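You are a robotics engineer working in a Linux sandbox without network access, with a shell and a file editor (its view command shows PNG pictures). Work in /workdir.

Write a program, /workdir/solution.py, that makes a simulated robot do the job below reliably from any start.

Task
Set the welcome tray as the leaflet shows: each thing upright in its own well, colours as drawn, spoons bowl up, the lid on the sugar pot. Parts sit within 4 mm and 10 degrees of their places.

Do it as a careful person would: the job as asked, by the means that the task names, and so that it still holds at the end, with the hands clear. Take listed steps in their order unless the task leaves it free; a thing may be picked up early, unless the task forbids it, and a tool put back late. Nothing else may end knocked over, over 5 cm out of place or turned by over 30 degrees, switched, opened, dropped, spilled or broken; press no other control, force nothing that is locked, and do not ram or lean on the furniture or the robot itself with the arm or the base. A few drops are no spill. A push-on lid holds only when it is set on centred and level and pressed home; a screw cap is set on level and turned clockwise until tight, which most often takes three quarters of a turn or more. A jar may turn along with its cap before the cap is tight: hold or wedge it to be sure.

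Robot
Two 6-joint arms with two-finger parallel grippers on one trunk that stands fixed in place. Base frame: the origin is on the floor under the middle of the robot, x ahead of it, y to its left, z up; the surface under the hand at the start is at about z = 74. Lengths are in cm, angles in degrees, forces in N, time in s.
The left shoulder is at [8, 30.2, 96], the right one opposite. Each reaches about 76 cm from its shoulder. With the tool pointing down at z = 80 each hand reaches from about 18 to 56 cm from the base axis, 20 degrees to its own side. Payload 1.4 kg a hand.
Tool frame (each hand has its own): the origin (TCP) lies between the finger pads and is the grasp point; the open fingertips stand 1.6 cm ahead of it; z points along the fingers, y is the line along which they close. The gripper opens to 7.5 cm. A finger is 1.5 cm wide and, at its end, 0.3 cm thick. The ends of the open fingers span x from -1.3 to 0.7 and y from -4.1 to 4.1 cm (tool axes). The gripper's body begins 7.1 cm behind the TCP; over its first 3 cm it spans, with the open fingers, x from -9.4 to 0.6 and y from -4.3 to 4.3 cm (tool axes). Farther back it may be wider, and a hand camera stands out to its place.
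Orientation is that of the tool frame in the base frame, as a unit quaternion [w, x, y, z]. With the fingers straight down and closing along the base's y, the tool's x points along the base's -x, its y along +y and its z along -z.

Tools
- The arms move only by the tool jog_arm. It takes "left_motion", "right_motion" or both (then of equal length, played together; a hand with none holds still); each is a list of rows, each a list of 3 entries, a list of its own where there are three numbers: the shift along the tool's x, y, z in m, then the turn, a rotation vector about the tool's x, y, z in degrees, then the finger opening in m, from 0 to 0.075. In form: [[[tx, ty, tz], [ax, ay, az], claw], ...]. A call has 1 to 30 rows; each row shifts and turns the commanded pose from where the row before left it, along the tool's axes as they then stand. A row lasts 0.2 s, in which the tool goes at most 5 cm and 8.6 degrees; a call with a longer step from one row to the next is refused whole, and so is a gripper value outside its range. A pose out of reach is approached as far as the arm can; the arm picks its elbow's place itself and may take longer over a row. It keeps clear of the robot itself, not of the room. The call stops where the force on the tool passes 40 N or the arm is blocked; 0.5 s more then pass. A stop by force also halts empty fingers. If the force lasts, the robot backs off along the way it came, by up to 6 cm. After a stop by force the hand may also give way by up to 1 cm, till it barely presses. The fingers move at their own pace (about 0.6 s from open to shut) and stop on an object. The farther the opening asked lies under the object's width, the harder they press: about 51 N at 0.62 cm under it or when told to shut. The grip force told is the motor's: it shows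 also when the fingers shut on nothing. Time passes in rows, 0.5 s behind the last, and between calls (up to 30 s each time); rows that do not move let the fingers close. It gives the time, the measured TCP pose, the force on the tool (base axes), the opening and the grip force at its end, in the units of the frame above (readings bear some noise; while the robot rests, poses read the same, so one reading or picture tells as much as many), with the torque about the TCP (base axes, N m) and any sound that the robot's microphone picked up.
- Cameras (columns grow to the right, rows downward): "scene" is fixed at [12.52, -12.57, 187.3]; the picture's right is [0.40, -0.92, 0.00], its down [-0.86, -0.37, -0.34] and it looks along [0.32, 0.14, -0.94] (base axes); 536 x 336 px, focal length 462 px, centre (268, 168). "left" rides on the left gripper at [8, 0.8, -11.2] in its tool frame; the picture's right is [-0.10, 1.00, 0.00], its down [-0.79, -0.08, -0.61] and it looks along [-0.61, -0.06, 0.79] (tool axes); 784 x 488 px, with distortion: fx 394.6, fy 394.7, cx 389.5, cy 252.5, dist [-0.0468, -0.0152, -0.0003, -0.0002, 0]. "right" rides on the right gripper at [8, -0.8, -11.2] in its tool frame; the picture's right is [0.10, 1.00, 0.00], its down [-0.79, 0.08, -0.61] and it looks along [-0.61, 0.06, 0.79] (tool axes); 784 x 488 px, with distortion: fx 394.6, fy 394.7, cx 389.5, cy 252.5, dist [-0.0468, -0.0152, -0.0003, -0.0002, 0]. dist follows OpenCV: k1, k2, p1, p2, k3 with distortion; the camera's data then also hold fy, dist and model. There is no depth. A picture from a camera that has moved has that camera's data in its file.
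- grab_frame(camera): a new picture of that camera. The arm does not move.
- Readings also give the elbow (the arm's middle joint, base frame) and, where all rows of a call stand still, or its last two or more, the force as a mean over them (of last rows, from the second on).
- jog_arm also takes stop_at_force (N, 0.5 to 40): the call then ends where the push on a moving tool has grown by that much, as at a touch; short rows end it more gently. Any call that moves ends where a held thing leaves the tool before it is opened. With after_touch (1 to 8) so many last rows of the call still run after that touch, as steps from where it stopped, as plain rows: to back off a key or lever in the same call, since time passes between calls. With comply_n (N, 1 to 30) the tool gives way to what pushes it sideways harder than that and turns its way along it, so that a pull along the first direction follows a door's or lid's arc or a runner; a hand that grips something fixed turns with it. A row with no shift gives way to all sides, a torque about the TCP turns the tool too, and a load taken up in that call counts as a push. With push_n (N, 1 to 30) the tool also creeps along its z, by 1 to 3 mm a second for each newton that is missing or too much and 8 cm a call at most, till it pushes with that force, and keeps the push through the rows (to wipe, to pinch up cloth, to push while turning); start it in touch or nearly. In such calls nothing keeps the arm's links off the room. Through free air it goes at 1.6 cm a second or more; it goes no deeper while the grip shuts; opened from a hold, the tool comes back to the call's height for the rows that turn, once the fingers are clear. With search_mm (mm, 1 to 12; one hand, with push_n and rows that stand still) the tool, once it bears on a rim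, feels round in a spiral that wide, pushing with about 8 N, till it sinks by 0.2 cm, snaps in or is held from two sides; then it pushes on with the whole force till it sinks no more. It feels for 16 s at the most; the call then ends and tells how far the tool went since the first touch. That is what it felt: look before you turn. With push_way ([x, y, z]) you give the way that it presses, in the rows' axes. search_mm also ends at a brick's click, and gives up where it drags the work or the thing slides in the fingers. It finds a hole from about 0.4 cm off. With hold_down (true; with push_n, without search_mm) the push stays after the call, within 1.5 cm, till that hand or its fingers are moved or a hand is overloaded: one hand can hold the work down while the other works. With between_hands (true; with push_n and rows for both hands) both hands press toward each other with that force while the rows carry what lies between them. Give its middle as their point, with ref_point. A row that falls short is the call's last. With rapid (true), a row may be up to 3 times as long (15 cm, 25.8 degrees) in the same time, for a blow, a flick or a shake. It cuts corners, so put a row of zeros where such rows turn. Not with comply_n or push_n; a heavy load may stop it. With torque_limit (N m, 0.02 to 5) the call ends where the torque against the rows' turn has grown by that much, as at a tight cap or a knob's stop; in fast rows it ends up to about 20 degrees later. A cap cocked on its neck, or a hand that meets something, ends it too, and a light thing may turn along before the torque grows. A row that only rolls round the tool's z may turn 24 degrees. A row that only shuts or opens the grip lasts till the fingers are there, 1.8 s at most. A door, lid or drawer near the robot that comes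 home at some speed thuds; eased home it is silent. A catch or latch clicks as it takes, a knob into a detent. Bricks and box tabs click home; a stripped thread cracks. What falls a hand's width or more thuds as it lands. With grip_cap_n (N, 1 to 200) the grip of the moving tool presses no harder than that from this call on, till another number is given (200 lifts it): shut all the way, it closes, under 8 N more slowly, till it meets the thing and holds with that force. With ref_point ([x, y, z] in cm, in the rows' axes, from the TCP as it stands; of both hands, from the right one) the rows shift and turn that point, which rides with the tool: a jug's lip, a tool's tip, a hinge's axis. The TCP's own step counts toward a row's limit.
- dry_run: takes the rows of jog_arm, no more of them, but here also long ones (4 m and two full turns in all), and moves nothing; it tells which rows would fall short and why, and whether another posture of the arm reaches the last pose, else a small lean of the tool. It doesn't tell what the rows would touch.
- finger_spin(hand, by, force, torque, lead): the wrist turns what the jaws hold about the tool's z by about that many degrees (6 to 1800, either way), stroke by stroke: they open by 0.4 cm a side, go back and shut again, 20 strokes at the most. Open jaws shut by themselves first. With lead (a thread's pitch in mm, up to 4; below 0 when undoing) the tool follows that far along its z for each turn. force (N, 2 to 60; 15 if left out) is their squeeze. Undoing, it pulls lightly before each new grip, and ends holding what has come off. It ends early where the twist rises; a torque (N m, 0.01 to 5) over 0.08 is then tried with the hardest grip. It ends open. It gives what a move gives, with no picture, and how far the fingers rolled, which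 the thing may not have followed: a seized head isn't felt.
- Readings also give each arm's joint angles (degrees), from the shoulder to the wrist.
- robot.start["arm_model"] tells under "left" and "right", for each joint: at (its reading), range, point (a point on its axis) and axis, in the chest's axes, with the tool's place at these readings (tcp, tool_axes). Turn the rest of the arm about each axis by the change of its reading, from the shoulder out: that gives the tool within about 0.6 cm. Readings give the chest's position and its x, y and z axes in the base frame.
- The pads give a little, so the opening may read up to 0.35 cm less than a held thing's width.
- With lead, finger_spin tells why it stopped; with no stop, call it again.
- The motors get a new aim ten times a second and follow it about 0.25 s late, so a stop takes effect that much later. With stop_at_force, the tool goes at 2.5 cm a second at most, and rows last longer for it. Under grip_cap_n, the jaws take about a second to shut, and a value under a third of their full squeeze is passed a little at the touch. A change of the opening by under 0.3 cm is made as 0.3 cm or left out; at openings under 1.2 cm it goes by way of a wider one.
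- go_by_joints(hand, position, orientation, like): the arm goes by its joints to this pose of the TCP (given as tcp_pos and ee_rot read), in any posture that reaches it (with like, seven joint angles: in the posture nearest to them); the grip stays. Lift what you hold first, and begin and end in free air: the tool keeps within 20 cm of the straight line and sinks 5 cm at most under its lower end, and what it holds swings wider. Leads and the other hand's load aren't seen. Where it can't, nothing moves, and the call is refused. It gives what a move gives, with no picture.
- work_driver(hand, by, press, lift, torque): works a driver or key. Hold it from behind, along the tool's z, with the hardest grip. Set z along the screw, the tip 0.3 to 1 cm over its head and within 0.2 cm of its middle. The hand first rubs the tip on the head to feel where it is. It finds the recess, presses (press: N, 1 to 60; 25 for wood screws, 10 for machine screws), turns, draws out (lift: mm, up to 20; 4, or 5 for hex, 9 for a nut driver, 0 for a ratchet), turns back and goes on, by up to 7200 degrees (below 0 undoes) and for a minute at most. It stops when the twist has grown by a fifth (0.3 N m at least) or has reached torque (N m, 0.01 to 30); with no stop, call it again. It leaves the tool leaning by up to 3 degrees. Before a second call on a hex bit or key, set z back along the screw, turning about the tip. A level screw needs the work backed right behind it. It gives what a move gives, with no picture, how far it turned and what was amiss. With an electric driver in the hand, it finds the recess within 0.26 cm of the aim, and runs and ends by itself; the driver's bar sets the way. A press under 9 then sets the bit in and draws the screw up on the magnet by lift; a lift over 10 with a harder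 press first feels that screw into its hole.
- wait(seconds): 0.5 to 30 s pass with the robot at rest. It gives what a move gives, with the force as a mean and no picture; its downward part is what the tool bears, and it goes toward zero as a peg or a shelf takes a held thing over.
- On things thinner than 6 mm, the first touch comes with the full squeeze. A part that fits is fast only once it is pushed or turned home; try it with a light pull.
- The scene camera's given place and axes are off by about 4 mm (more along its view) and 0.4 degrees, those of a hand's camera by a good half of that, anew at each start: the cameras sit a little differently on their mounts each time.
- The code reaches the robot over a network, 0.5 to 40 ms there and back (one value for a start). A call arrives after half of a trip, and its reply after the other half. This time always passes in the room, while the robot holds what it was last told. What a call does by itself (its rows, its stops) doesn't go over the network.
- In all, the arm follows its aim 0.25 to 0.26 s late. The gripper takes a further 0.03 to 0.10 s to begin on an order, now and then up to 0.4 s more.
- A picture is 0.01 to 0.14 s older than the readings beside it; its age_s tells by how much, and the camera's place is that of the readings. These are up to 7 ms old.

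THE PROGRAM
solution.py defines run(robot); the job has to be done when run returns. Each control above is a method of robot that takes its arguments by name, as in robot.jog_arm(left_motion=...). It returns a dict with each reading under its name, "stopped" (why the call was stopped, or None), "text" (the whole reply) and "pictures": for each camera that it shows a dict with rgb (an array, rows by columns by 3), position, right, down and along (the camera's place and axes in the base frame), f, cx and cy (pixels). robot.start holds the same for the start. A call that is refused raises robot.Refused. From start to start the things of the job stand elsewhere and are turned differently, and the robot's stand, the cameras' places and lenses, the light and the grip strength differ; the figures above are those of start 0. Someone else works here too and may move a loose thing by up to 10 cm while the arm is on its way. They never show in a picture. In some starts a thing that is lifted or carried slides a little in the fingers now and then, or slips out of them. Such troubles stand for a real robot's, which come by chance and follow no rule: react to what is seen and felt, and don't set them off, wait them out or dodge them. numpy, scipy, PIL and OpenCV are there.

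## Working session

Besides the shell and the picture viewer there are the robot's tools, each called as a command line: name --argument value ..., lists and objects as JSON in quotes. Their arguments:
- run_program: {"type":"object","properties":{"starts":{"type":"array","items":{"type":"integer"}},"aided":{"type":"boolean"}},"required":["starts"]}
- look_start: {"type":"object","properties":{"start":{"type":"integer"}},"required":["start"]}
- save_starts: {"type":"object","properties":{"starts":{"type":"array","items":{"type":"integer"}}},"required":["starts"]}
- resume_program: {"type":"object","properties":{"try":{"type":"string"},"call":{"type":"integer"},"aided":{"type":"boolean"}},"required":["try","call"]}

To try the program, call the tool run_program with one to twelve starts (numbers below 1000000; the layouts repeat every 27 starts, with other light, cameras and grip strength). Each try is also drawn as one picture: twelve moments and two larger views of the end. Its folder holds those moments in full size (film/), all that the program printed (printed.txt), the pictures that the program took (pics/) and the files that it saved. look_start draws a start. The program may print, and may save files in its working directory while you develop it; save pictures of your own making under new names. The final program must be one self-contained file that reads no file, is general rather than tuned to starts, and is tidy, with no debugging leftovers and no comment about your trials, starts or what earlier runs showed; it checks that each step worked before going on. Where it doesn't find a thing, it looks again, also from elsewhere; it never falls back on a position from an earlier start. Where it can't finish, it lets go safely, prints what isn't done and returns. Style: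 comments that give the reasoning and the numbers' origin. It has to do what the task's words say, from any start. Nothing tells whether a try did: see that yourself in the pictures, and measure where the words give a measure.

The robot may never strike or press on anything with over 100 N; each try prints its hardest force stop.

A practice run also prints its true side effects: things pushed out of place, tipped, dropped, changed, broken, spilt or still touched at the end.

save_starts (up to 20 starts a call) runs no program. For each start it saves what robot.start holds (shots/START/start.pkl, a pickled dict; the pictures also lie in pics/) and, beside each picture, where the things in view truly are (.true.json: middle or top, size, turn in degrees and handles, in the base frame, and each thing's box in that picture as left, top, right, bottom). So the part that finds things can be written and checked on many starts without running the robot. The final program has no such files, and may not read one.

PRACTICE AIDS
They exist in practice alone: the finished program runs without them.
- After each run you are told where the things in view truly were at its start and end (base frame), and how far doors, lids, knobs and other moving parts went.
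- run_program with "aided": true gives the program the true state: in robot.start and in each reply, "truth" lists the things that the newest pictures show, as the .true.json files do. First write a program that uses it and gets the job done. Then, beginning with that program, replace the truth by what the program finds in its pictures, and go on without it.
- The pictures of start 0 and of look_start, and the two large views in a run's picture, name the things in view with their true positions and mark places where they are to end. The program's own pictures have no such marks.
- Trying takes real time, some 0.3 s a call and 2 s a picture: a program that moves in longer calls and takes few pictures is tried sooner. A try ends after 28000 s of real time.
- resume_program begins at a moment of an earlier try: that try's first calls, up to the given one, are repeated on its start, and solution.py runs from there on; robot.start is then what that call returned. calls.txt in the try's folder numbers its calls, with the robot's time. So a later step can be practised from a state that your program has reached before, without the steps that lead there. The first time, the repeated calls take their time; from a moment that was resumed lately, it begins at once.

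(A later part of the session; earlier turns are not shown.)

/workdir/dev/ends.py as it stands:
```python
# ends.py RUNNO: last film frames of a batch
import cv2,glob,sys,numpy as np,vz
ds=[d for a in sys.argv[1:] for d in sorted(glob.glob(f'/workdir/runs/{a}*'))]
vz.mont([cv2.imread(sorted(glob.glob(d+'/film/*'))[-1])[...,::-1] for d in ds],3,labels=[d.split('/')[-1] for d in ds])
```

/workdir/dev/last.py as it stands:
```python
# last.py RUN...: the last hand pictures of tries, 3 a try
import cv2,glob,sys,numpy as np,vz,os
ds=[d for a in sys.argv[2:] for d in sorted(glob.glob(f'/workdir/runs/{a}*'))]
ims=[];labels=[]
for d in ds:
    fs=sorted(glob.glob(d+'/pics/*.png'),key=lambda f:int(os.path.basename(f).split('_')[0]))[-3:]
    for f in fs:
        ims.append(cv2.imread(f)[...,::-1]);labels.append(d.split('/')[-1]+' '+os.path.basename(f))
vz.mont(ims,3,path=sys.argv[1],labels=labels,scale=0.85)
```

View /tmp/a.png

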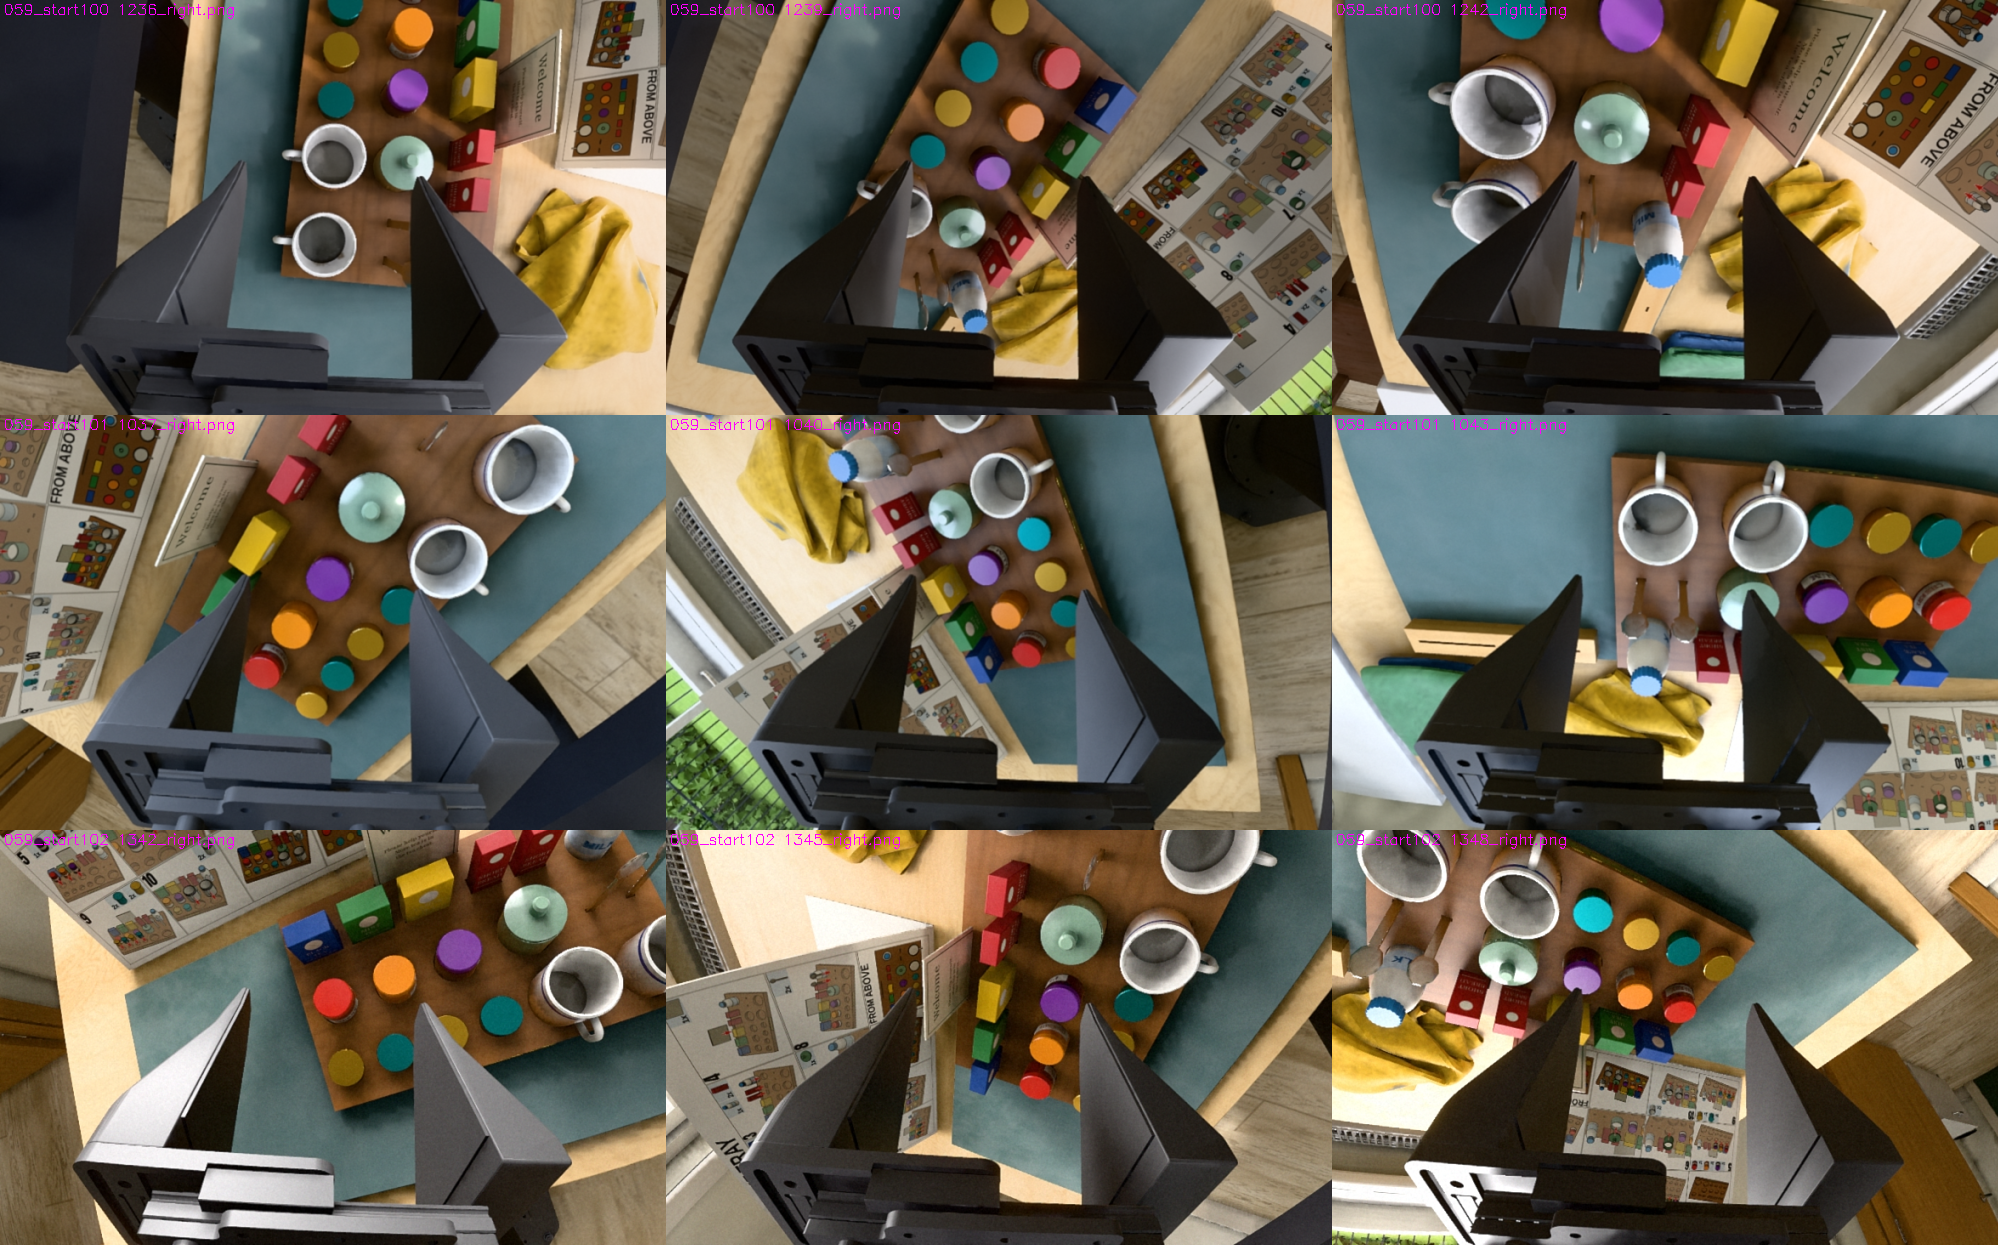

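View /tmp/b.png

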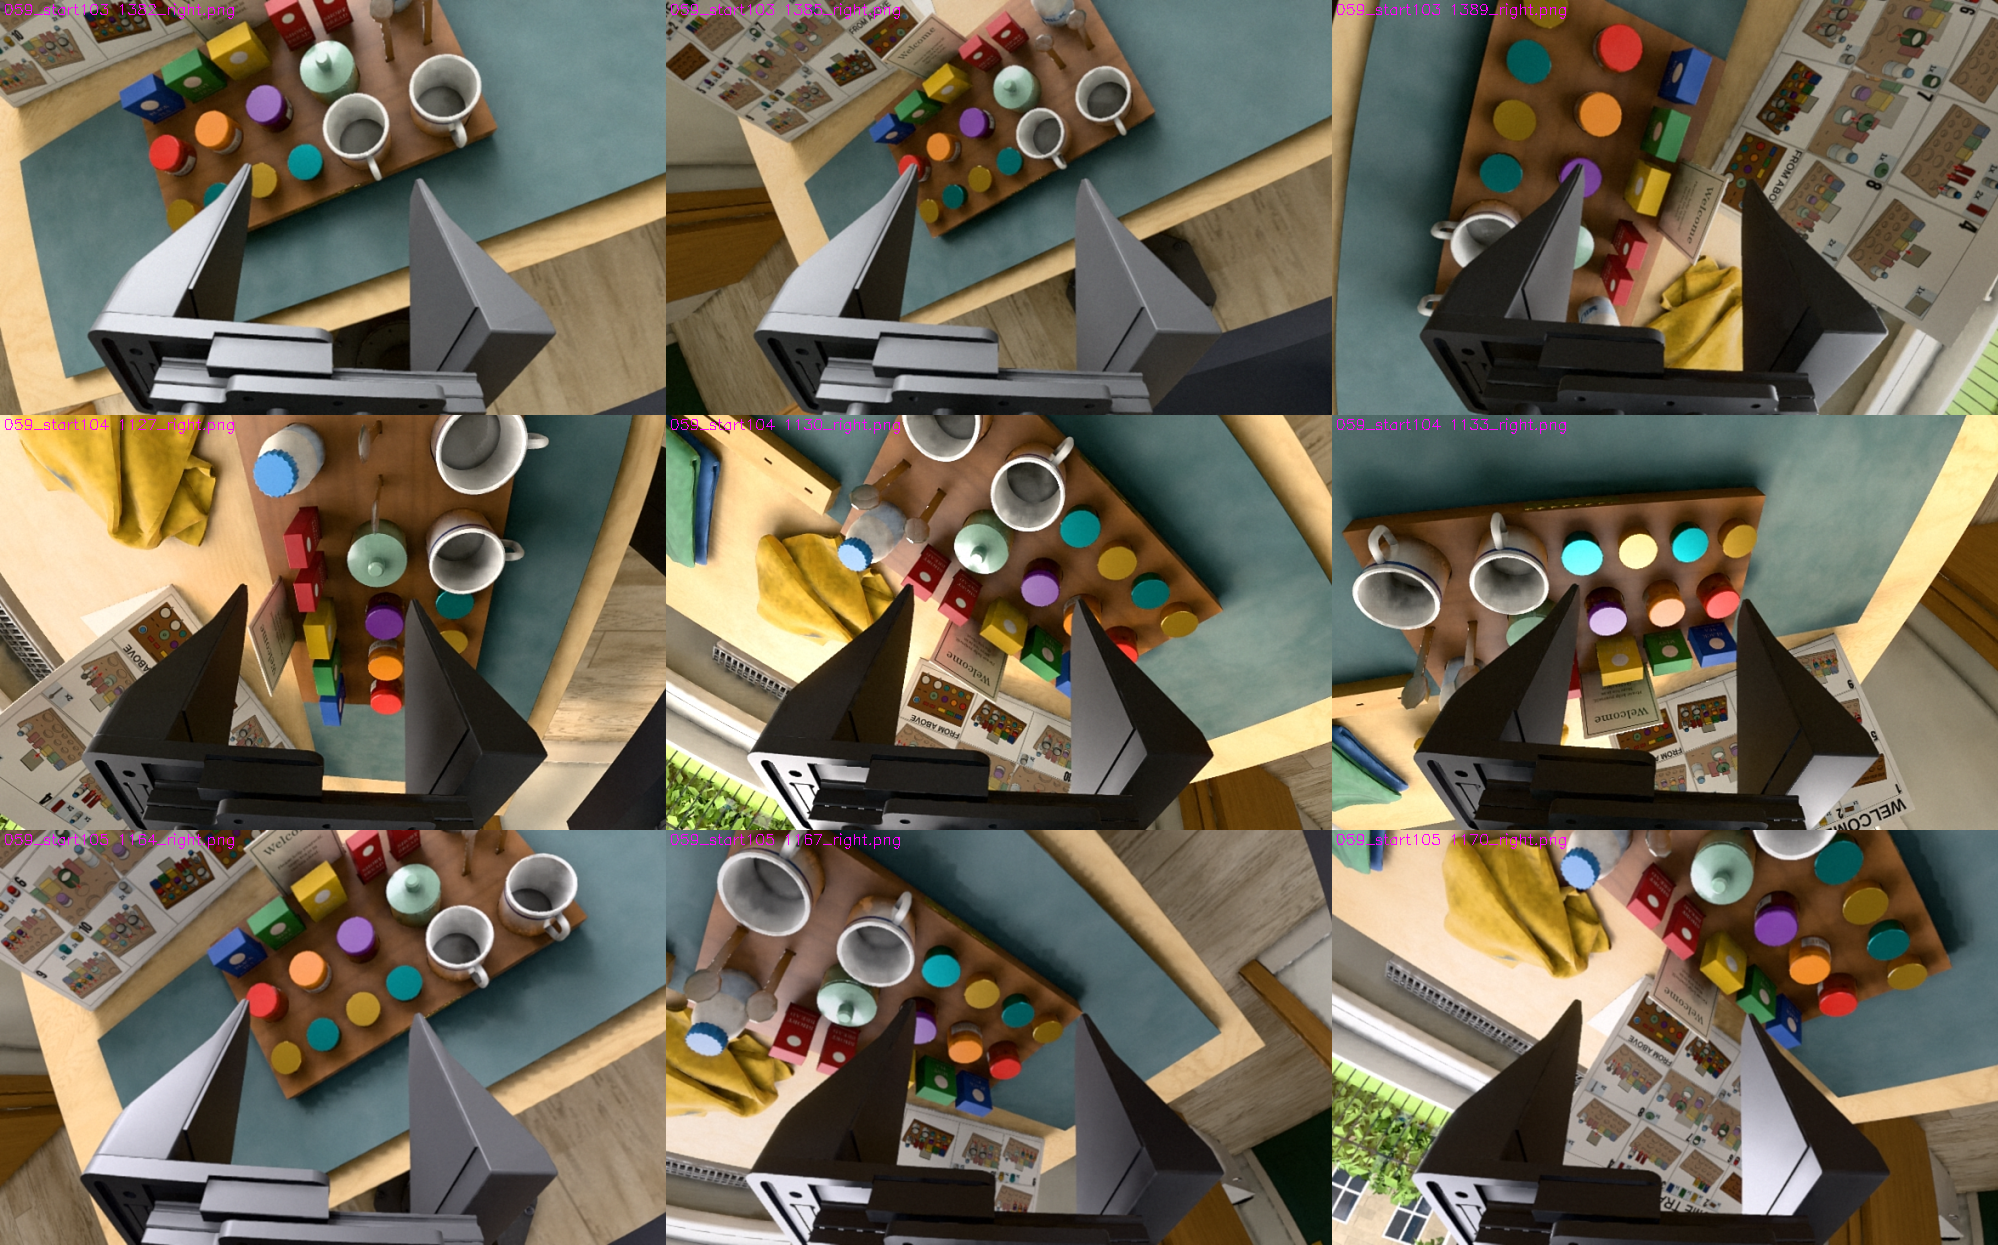

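run_program --starts '[106,107,108,109,110,111]'

```text
start 106: the program ran to its end; ended at 2055 s after 1395 calls; force stops 0; side effects: none; picture: runs/060_start106/film.png
truly, at the start (base frame, cm): blue tea carton middle [53.1, 19.9, 78.4], turned 153.0 degrees; green tea carton middle [48.8, 39.1, 78.4], turned -153.0 degrees; yellow tea carton middle [54.4, 27.2, 78.4], turned 111.0 degrees; shortbread packet middle [30.1, 25.3, 79.0], turned 95.0 degrees; shortbread packet middle [40.3, 26.5, 79.0], turned 133.0 degrees; small milk bottle middle [41.1, 20.6, 79.8], turned -83.0 degrees; mini red jam jar middle [25.1, 16.4, 77.4], turned 10.0 degrees; mini orange jam jar middle [35.0, 21.5, 77.4], turned -90.0 degrees; mini purple jam jar middle [37.9, 33.0, 77.4], turned -37.0 degrees; gold coffee capsule middle [26.5, 36.0, 76.7], turned -90.0 degrees; teal coffee capsule middle [25.1, 7.7, 76.7], turned -130.0 degrees; gold coffee capsule middle [25.1, 30.6, 76.7], turned -78.0 degrees; teal coffee capsule middle [23.5, 23.3, 76.7], turned -24.0 degrees; blue rimmed cup middle [42.0, -47.1, 77.7], turned 164.0 degrees; coffee spoon middle [52.4, -25.2, 80.9], turned -90.0 degrees; blue rimmed cup middle [25.9, -38.8, 78.1], turned 6.0 degrees
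truly, at the end (base frame, cm): blue tea carton middle [49.3, 11.7, 79.0], turned 90.0 degrees; green tea carton middle [49.1, 5.8, 79.0], turned 90.0 degrees; yellow tea carton middle [49.2, 0.1, 79.0], turned 90.0 degrees; shortbread packet middle [49.3, -10.4, 79.6], turned 90.0 degrees; shortbread packet middle [49.1, -6.1, 79.6], turned 90.0 degrees; small milk bottle middle [49.3, -16.6, 80.4], turned -79.0 degrees; mini red jam jar middle [42.5, 11.7, 78.2], turned 108.0 degrees; mini orange jam jar middle [42.4, 5.5, 78.2], turned -129.0 degrees; mini purple jam jar middle [42.3, -0.7, 78.2], turned 105.0 degrees; gold coffee capsule middle [35.6, 12.6, 77.7], turned 140.0 degrees; teal coffee capsule middle [35.5, 7.7, 77.7], turned 84.0 degrees; gold coffee capsule middle [35.6, 2.8, 77.7], turned 152.0 degrees; teal coffee capsule middle [35.6, -2.4, 77.7], turned -145.0 degrees; blue rimmed cup middle [34.8, -16.6, 79.1], turned -177.0 degrees; coffee spoon middle [42.8, -17.9, 81.0], turned -90.0 degrees; blue rimmed cup middle [34.8, -8.3, 79.1], turned -174.0 degrees
pot: the pot is not where it was
lid: nothing found that can be moved there
lid: nothing found that can be moved there
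lid: nothing found that can be moved there
teal capsule 2: the teal capsule needs another grip
teal capsule 2: the teal capsule needs another grip
lid: nothing found that can be moved there
lid: nothing found that can be moved there
lid: nothing found that can be moved there
lid: nothing found that can be moved there
lid: nothing found that can be moved there
lid: nothing found that can be moved there
Not done: lid

start 107: the program ran to its end; ended at 1706 s after 1133 calls; force stops 0; side effects: none; picture: runs/060_start107/film.png
truly, at the start (base frame, cm): blue tea carton middle [56.5, 10.9, 78.4], turned -90.0 degrees; green tea carton middle [57.4, 28.9, 78.4], turned 156.0 degrees; yellow tea carton middle [59.4, 17.8, 78.4], turned 62.0 degrees; shortbread packet middle [35.5, 21.4, 79.0], turned 81.0 degrees; shortbread packet middle [52.2, 29.0, 79.0], turned -124.0 degrees; small milk bottle middle [47.2, 11.7, 79.8], turned 86.0 degrees; mini red jam jar middle [40.4, 23.9, 77.4], turned -19.0 degrees; mini orange jam jar middle [31.7, -4.1, 77.4], turned -118.0 degrees; mini purple jam jar middle [47.2, 19.9, 77.4], turned -43.0 degrees; gold coffee capsule middle [29.7, 25.7, 76.7], turned -166.0 degrees; teal coffee capsule middle [28.6, 3.9, 76.7], turned 36.0 degrees; gold coffee capsule middle [46.7, 28.4, 76.7], turned 88.0 degrees; teal coffee capsule middle [36.7, 12.7, 76.7], turned -41.0 degrees; blue rimmed cup middle [31.1, -18.7, 78.1], turned -101.0 degrees; coffee spoon middle [57.4, -35.2, 80.9], turned -90.0 degrees; blue rimmed cup middle [29.6, -32.8, 78.1], turned 10.0 degrees
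truly, at the end (base frame, cm): blue tea carton middle [54.3, 1.6, 79.0], turned -90.0 degrees; green tea carton middle [54.2, -4.1, 79.0], turned 90.0 degrees; yellow tea carton middle [54.3, -9.9, 79.0], turned 90.0 degrees; shortbread packet middle [54.3, -16.1, 79.6], turned 90.0 degrees; shortbread packet middle [54.3, -20.5, 79.6], turned 90.0 degrees; small milk bottle middle [54.3, -26.6, 80.4], turned 53.0 degrees; mini red jam jar middle [47.5, 1.6, 78.2], turned -91.0 degrees; mini orange jam jar middle [47.5, -4.5, 78.2], turned 176.0 degrees; mini purple jam jar middle [47.5, -10.8, 78.2], turned -51.0 degrees; gold coffee capsule middle [40.7, 2.7, 77.7], turned -91.0 degrees; teal coffee capsule middle [40.8, -2.3, 77.7], turned 12.0 degrees; gold coffee capsule middle [40.7, -7.4, 77.7], turned 29.0 degrees; teal coffee capsule middle [40.7, -12.3, 77.7], turned -27.0 degrees; blue rimmed cup middle [39.9, -18.3, 79.1], turned -180.0 degrees; coffee spoon middle [47.8, -24.0, 81.0], turned -92.0 degrees; blue rimmed cup middle [39.8, -26.4, 79.1], turned 175.0 degrees
purple jam: the purple jam needs another grip
purple jam: the purple jam is not where it was
The tray is set.

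start 108: the program ran to its end; ended at 1610 s after 1137 calls; force stops 0; side effects: none; picture: runs/060_start108/film.png
truly, at the start (base frame, cm): blue tea carton middle [56.5, 20.9, 78.4], turned -90.0 degrees; green tea carton middle [55.4, 39.9, 78.4], turned -62.0 degrees; yellow tea carton middle [57.5, 31.0, 78.4], turned 46.0 degrees; shortbread packet middle [50.0, 37.3, 79.0], turned 103.0 degrees; shortbread packet middle [37.7, 38.1, 79.0], turned -109.0 degrees; small milk bottle middle [49.1, 19.3, 79.8], turned 12.0 degrees; mini red jam jar middle [37.1, 30.8, 77.4], turned -89.0 degrees; mini orange jam jar middle [37.4, 21.0, 77.4], turned 172.0 degrees; mini purple jam jar middle [42.6, 31.9, 77.4], turned -2.0 degrees; gold coffee capsule middle [32.7, 39.7, 76.7], turned 13.0 degrees; teal coffee capsule middle [44.0, 38.2, 76.7], turned 156.0 degrees; gold coffee capsule middle [50.5, 29.0, 76.7], turned 73.0 degrees; teal coffee capsule middle [28.8, 25.6, 76.7], turned 153.0 degrees; blue rimmed cup middle [28.7, -0.2, 78.1], turned -80.0 degrees; coffee spoon middle [57.4, -25.2, 80.9], turned -90.0 degrees; blue rimmed cup middle [43.5, -42.6, 78.1], turned -129.0 degrees
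truly, at the end (base frame, cm): blue tea carton middle [54.3, 11.7, 79.0], turned -90.0 degrees; green tea carton middle [54.3, 5.9, 79.0], turned -89.0 degrees; yellow tea carton middle [54.4, 0.1, 79.0], turned 90.0 degrees; shortbread packet middle [54.4, -6.1, 79.6], turned 90.0 degrees; shortbread packet middle [54.4, -10.5, 79.6], turned -89.0 degrees; small milk bottle middle [54.4, -16.6, 80.4], turned -4.0 degrees; mini red jam jar middle [47.5, 11.8, 78.2], turned 134.0 degrees; mini orange jam jar middle [47.5, 5.4, 78.2], turned 173.0 degrees; mini purple jam jar middle [47.5, -0.6, 78.2], turned 5.0 degrees; gold coffee capsule middle [40.7, 12.6, 77.7], turned -171.0 degrees; teal coffee capsule middle [40.6, -2.3, 77.7], turned 110.0 degrees; gold coffee capsule middle [40.7, 2.8, 77.7], turned -134.0 degrees; teal coffee capsule middle [40.7, 7.8, 77.7], turned 43.0 degrees; blue rimmed cup middle [40.0, -16.5, 79.1], turned 179.0 degrees; coffee spoon middle [48.1, -13.8, 81.0], turned -90.0 degrees; blue rimmed cup middle [39.9, -8.4, 79.1], turned -179.0 degrees
cup 1: the cup had to be looked at from elsewhere
The tray is set.

start 109: the program ran to its end; ended at 1523 s after 1021 calls; force stops 0; side effects: none; picture: runs/060_start109/film.png
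truly, at the start (base frame, cm): blue tea carton middle [56.5, 5.9, 78.4], turned -90.0 degrees; green tea carton middle [54.9, 24.9, 78.4], turned -165.0 degrees; yellow tea carton middle [55.3, 17.9, 78.4], turned 12.0 degrees; shortbread packet middle [45.3, 30.6, 74.8], turned 4.0 degrees; shortbread packet middle [31.5, 14.8, 79.0], turned 18.0 degrees; small milk bottle middle [50.9, 7.1, 79.8], turned -143.0 degrees; mini red jam jar middle [44.8, 13.8, 77.4], turned 73.0 degrees; mini orange jam jar middle [28.2, 1.6, 77.4], turned 162.0 degrees; mini purple jam jar middle [40.0, 21.5, 77.4], turned -90.0 degrees; gold coffee capsule middle [32.9, 21.3, 76.7], turned -116.0 degrees; teal coffee capsule middle [30.5, 8.1, 76.7], turned 65.0 degrees; gold coffee capsule middle [24.6, -4.7, 75.5], turned 89.0 degrees; teal coffee capsule middle [28.4, -15.0, 76.7], turned 80.0 degrees; blue rimmed cup middle [30.8, -47.1, 78.1], turned 176.0 degrees; coffee spoon middle [57.4, -40.2, 80.9], turned -90.0 degrees; blue rimmed cup middle [35.9, -56.2, 78.1], turned 147.0 degrees
truly, at the end (base frame, cm): blue tea carton middle [54.3, -3.4, 79.0], turned -90.0 degrees; green tea carton middle [54.3, -9.1, 79.0], turned -91.0 degrees; yellow tea carton middle [54.3, -14.8, 79.0], turned -90.0 degrees; shortbread packet middle [54.3, -25.6, 79.6], turned 90.0 degrees; shortbread packet middle [54.2, -21.2, 79.6], turned -89.0 degrees; small milk bottle middle [54.3, -31.8, 80.4], turned -174.0 degrees; mini red jam jar middle [47.3, -3.3, 78.2], turned 56.0 degrees; mini orange jam jar middle [47.5, -9.5, 78.2], turned 88.0 degrees; mini purple jam jar middle [47.5, -15.7, 78.2], turned -87.0 degrees; gold coffee capsule middle [40.7, -2.3, 77.7], turned -161.0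 degrees; teal coffee capsule middle [40.7, -17.2, 77.7], turned 22.0 degrees; gold coffee capsule middle [40.7, -12.2, 77.7], turned -49.0 degrees; teal coffee capsule middle [40.6, -7.2, 77.7], turned 125.0 degrees; blue rimmed cup middle [39.8, -31.5, 79.1], turned 178.0 degrees; coffee spoon middle [47.8, -28.9, 81.0], turned -90.0 degrees; blue rimmed cup middle [39.8, -23.3, 79.1], turned -179.0 degrees
blue tea: the blue tea had to be looked at from elsewhere
pot: the pot needs another grip
The tray is set.

start 110: the program ran to its end; ended at 1364 s after 936 calls; force stops 0; side effects: none; picture: runs/060_start110/film.png
truly, at the start (base frame, cm): blue tea carton middle [51.5, 15.9, 78.4], turned -90.0 degrees; green tea carton middle [50.7, 32.1, 78.4], turned 54.0 degrees; yellow tea carton middle [48.6, 23.1, 78.4], turned 133.0 degrees; shortbread packet middle [40.7, 34.9, 79.0], turned -103.0 degrees; shortbread packet middle [35.6, 23.8, 79.0], turned -163.0 degrees; small milk bottle middle [43.5, 17.0, 79.8], turned -90.0 degrees; mini red jam jar middle [27.5, 10.6, 77.4], turned -175.0 degrees; mini orange jam jar middle [24.5, 0.6, 77.4], turned -79.0 degrees; mini purple jam jar middle [30.2, 16.7, 77.4], turned 85.0 degrees; gold coffee capsule middle [26.3, 34.0, 76.7], turned 32.0 degrees; teal coffee capsule middle [37.4, 18.1, 76.7], turned 138.0 degrees; gold coffee capsule middle [24.4, 23.7, 76.7], turned -148.0 degrees; teal coffee capsule middle [26.1, -11.0, 76.7], turned -30.0 degrees; blue rimmed cup middle [26.3, -22.5, 78.1], turned -68.0 degrees; coffee spoon middle [52.4, -30.2, 80.9], turned -90.0 degrees; blue rimmed cup middle [29.4, -38.8, 78.1], turned -151.0 degrees
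truly, at the end (base frame, cm): blue tea carton middle [49.3, 6.6, 79.0], turned -90.0 degrees; green tea carton middle [49.3, 0.8, 79.0], turned -90.0 degrees; yellow tea carton middle [49.2, -4.9, 79.0], turned 90.0 degrees; shortbread packet middle [49.2, -15.4, 79.6], turned 90.0 degrees; shortbread packet middle [49.3, -11.2, 79.6], turned -91.0 degrees; small milk bottle middle [49.3, -21.7, 80.4], turned -120.0 degrees; mini red jam jar middle [42.5, 6.7, 78.2], turned -26.0 degrees; mini orange jam jar middle [42.5, 0.6, 78.2], turned 129.0 degrees; mini purple jam jar middle [42.5, -5.7, 78.2], turned 61.0 degrees; gold coffee capsule middle [35.7, 7.7, 77.7], turned 68.0 degrees; teal coffee capsule middle [35.7, 2.7, 77.7], turned -38.0 degrees; gold coffee capsule middle [35.7, -2.3, 77.7], turned 111.0 degrees; teal coffee capsule middle [35.5, -7.2, 77.7], turned 122.0 degrees; blue rimmed cup middle [34.8, -21.6, 79.1], turned -179.0 degrees; coffee spoon middle [42.8, -18.9, 81.0], turned -90.0 degrees; blue rimmed cup middle [34.9, -13.3, 79.1], turned -179.0 degrees
The tray is set.

start 111: the program ran to its end; ended at 1414 s after 991 calls; force stops 0; side effects: none; picture: runs/060_start111/film.png
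truly, at the start (base frame, cm): blue tea carton middle [51.5, 20.9, 78.4], turned -90.0 degrees; green tea carton middle [52.6, 47.0, 76.3], turned 177.0 degrees; yellow tea carton middle [51.8, 27.7, 78.4], turned 108.0 degrees; shortbread packet middle [40.8, 37.6, 79.0], turned 20.0 degrees; shortbread packet middle [23.7, 46.5, 74.8], turned 4.0 degrees; small milk bottle middle [41.9, 19.4, 79.8], turned -170.0 degrees; mini red jam jar middle [46.4, 30.5, 77.4], turned -104.0 degrees; mini orange jam jar middle [32.7, 27.8, 77.4], turned -116.0 degrees; mini purple jam jar middle [27.3, 8.5, 77.4], turned 118.0 degrees; gold coffee capsule middle [28.6, 33.9, 76.7], turned 175.0 degrees; teal coffee capsule middle [23.1, 2.3, 76.7], turned 78.0 degrees; gold coffee capsule middle [34.9, 36.1, 76.7], turned 145.0 degrees; teal coffee capsule middle [26.4, 25.8, 76.7], turned 107.0 degrees; blue rimmed cup middle [23.0, -6.6, 78.1], turned 172.0 degrees; coffee spoon middle [52.4, -25.2, 80.9], turned -90.0 degrees; blue rimmed cup middle [23.4, -41.3, 78.1], turned 71.0 degrees
truly, at the end (base frame, cm): blue tea carton middle [49.2, 11.7, 79.0], turned -90.0 degrees; green tea carton middle [49.3, 6.0, 79.0], turned -90.0 degrees; yellow tea carton middle [49.2, 0.1, 79.0], turned 90.0 degrees; shortbread packet middle [49.3, -6.2, 79.6], turned -90.0 degrees; shortbread packet middle [49.3, -10.6, 79.6], turned -90.0 degrees; small milk bottle middle [49.3, -16.7, 80.4], turned 177.0 degrees; mini red jam jar middle [42.4, 11.7, 78.2], turned -133.0 degrees; mini orange jam jar middle [42.4, 5.5, 78.2], turned -180.0 degrees; mini purple jam jar middle [42.5, -0.7, 78.2], turned 100.0 degrees; gold coffee capsule middle [35.6, 2.7, 77.7], turned 42.0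 degrees; teal coffee capsule middle [35.5, 7.7, 77.7], turned -49.0 degrees; gold coffee capsule middle [35.7, 12.8, 77.7], turned 100.0 degrees; teal coffee capsule middle [35.6, -2.3, 77.7], turned 7.0 degrees; blue rimmed cup middle [34.9, -8.2, 79.1], turned 179.0 degrees; coffee spoon middle [42.8, -17.9, 81.0], turned -91.0 degrees; blue rimmed cup middle [34.8, -16.4, 79.1], turned 176.0 degrees
orange jam: the orange jam is not where it was
cup 1: the cup needs another grip
The tray is set.
```

```bash
cd /workdir/dev; python ends.py 060; cp /tmp/a.png /tmp/c.png; python last.py /tmp/a.png 060_start106 060_start107 060_start108; python last.py /tmp/b.png 060_start109 060_start110 060_start111
```

```text
(no output)
```

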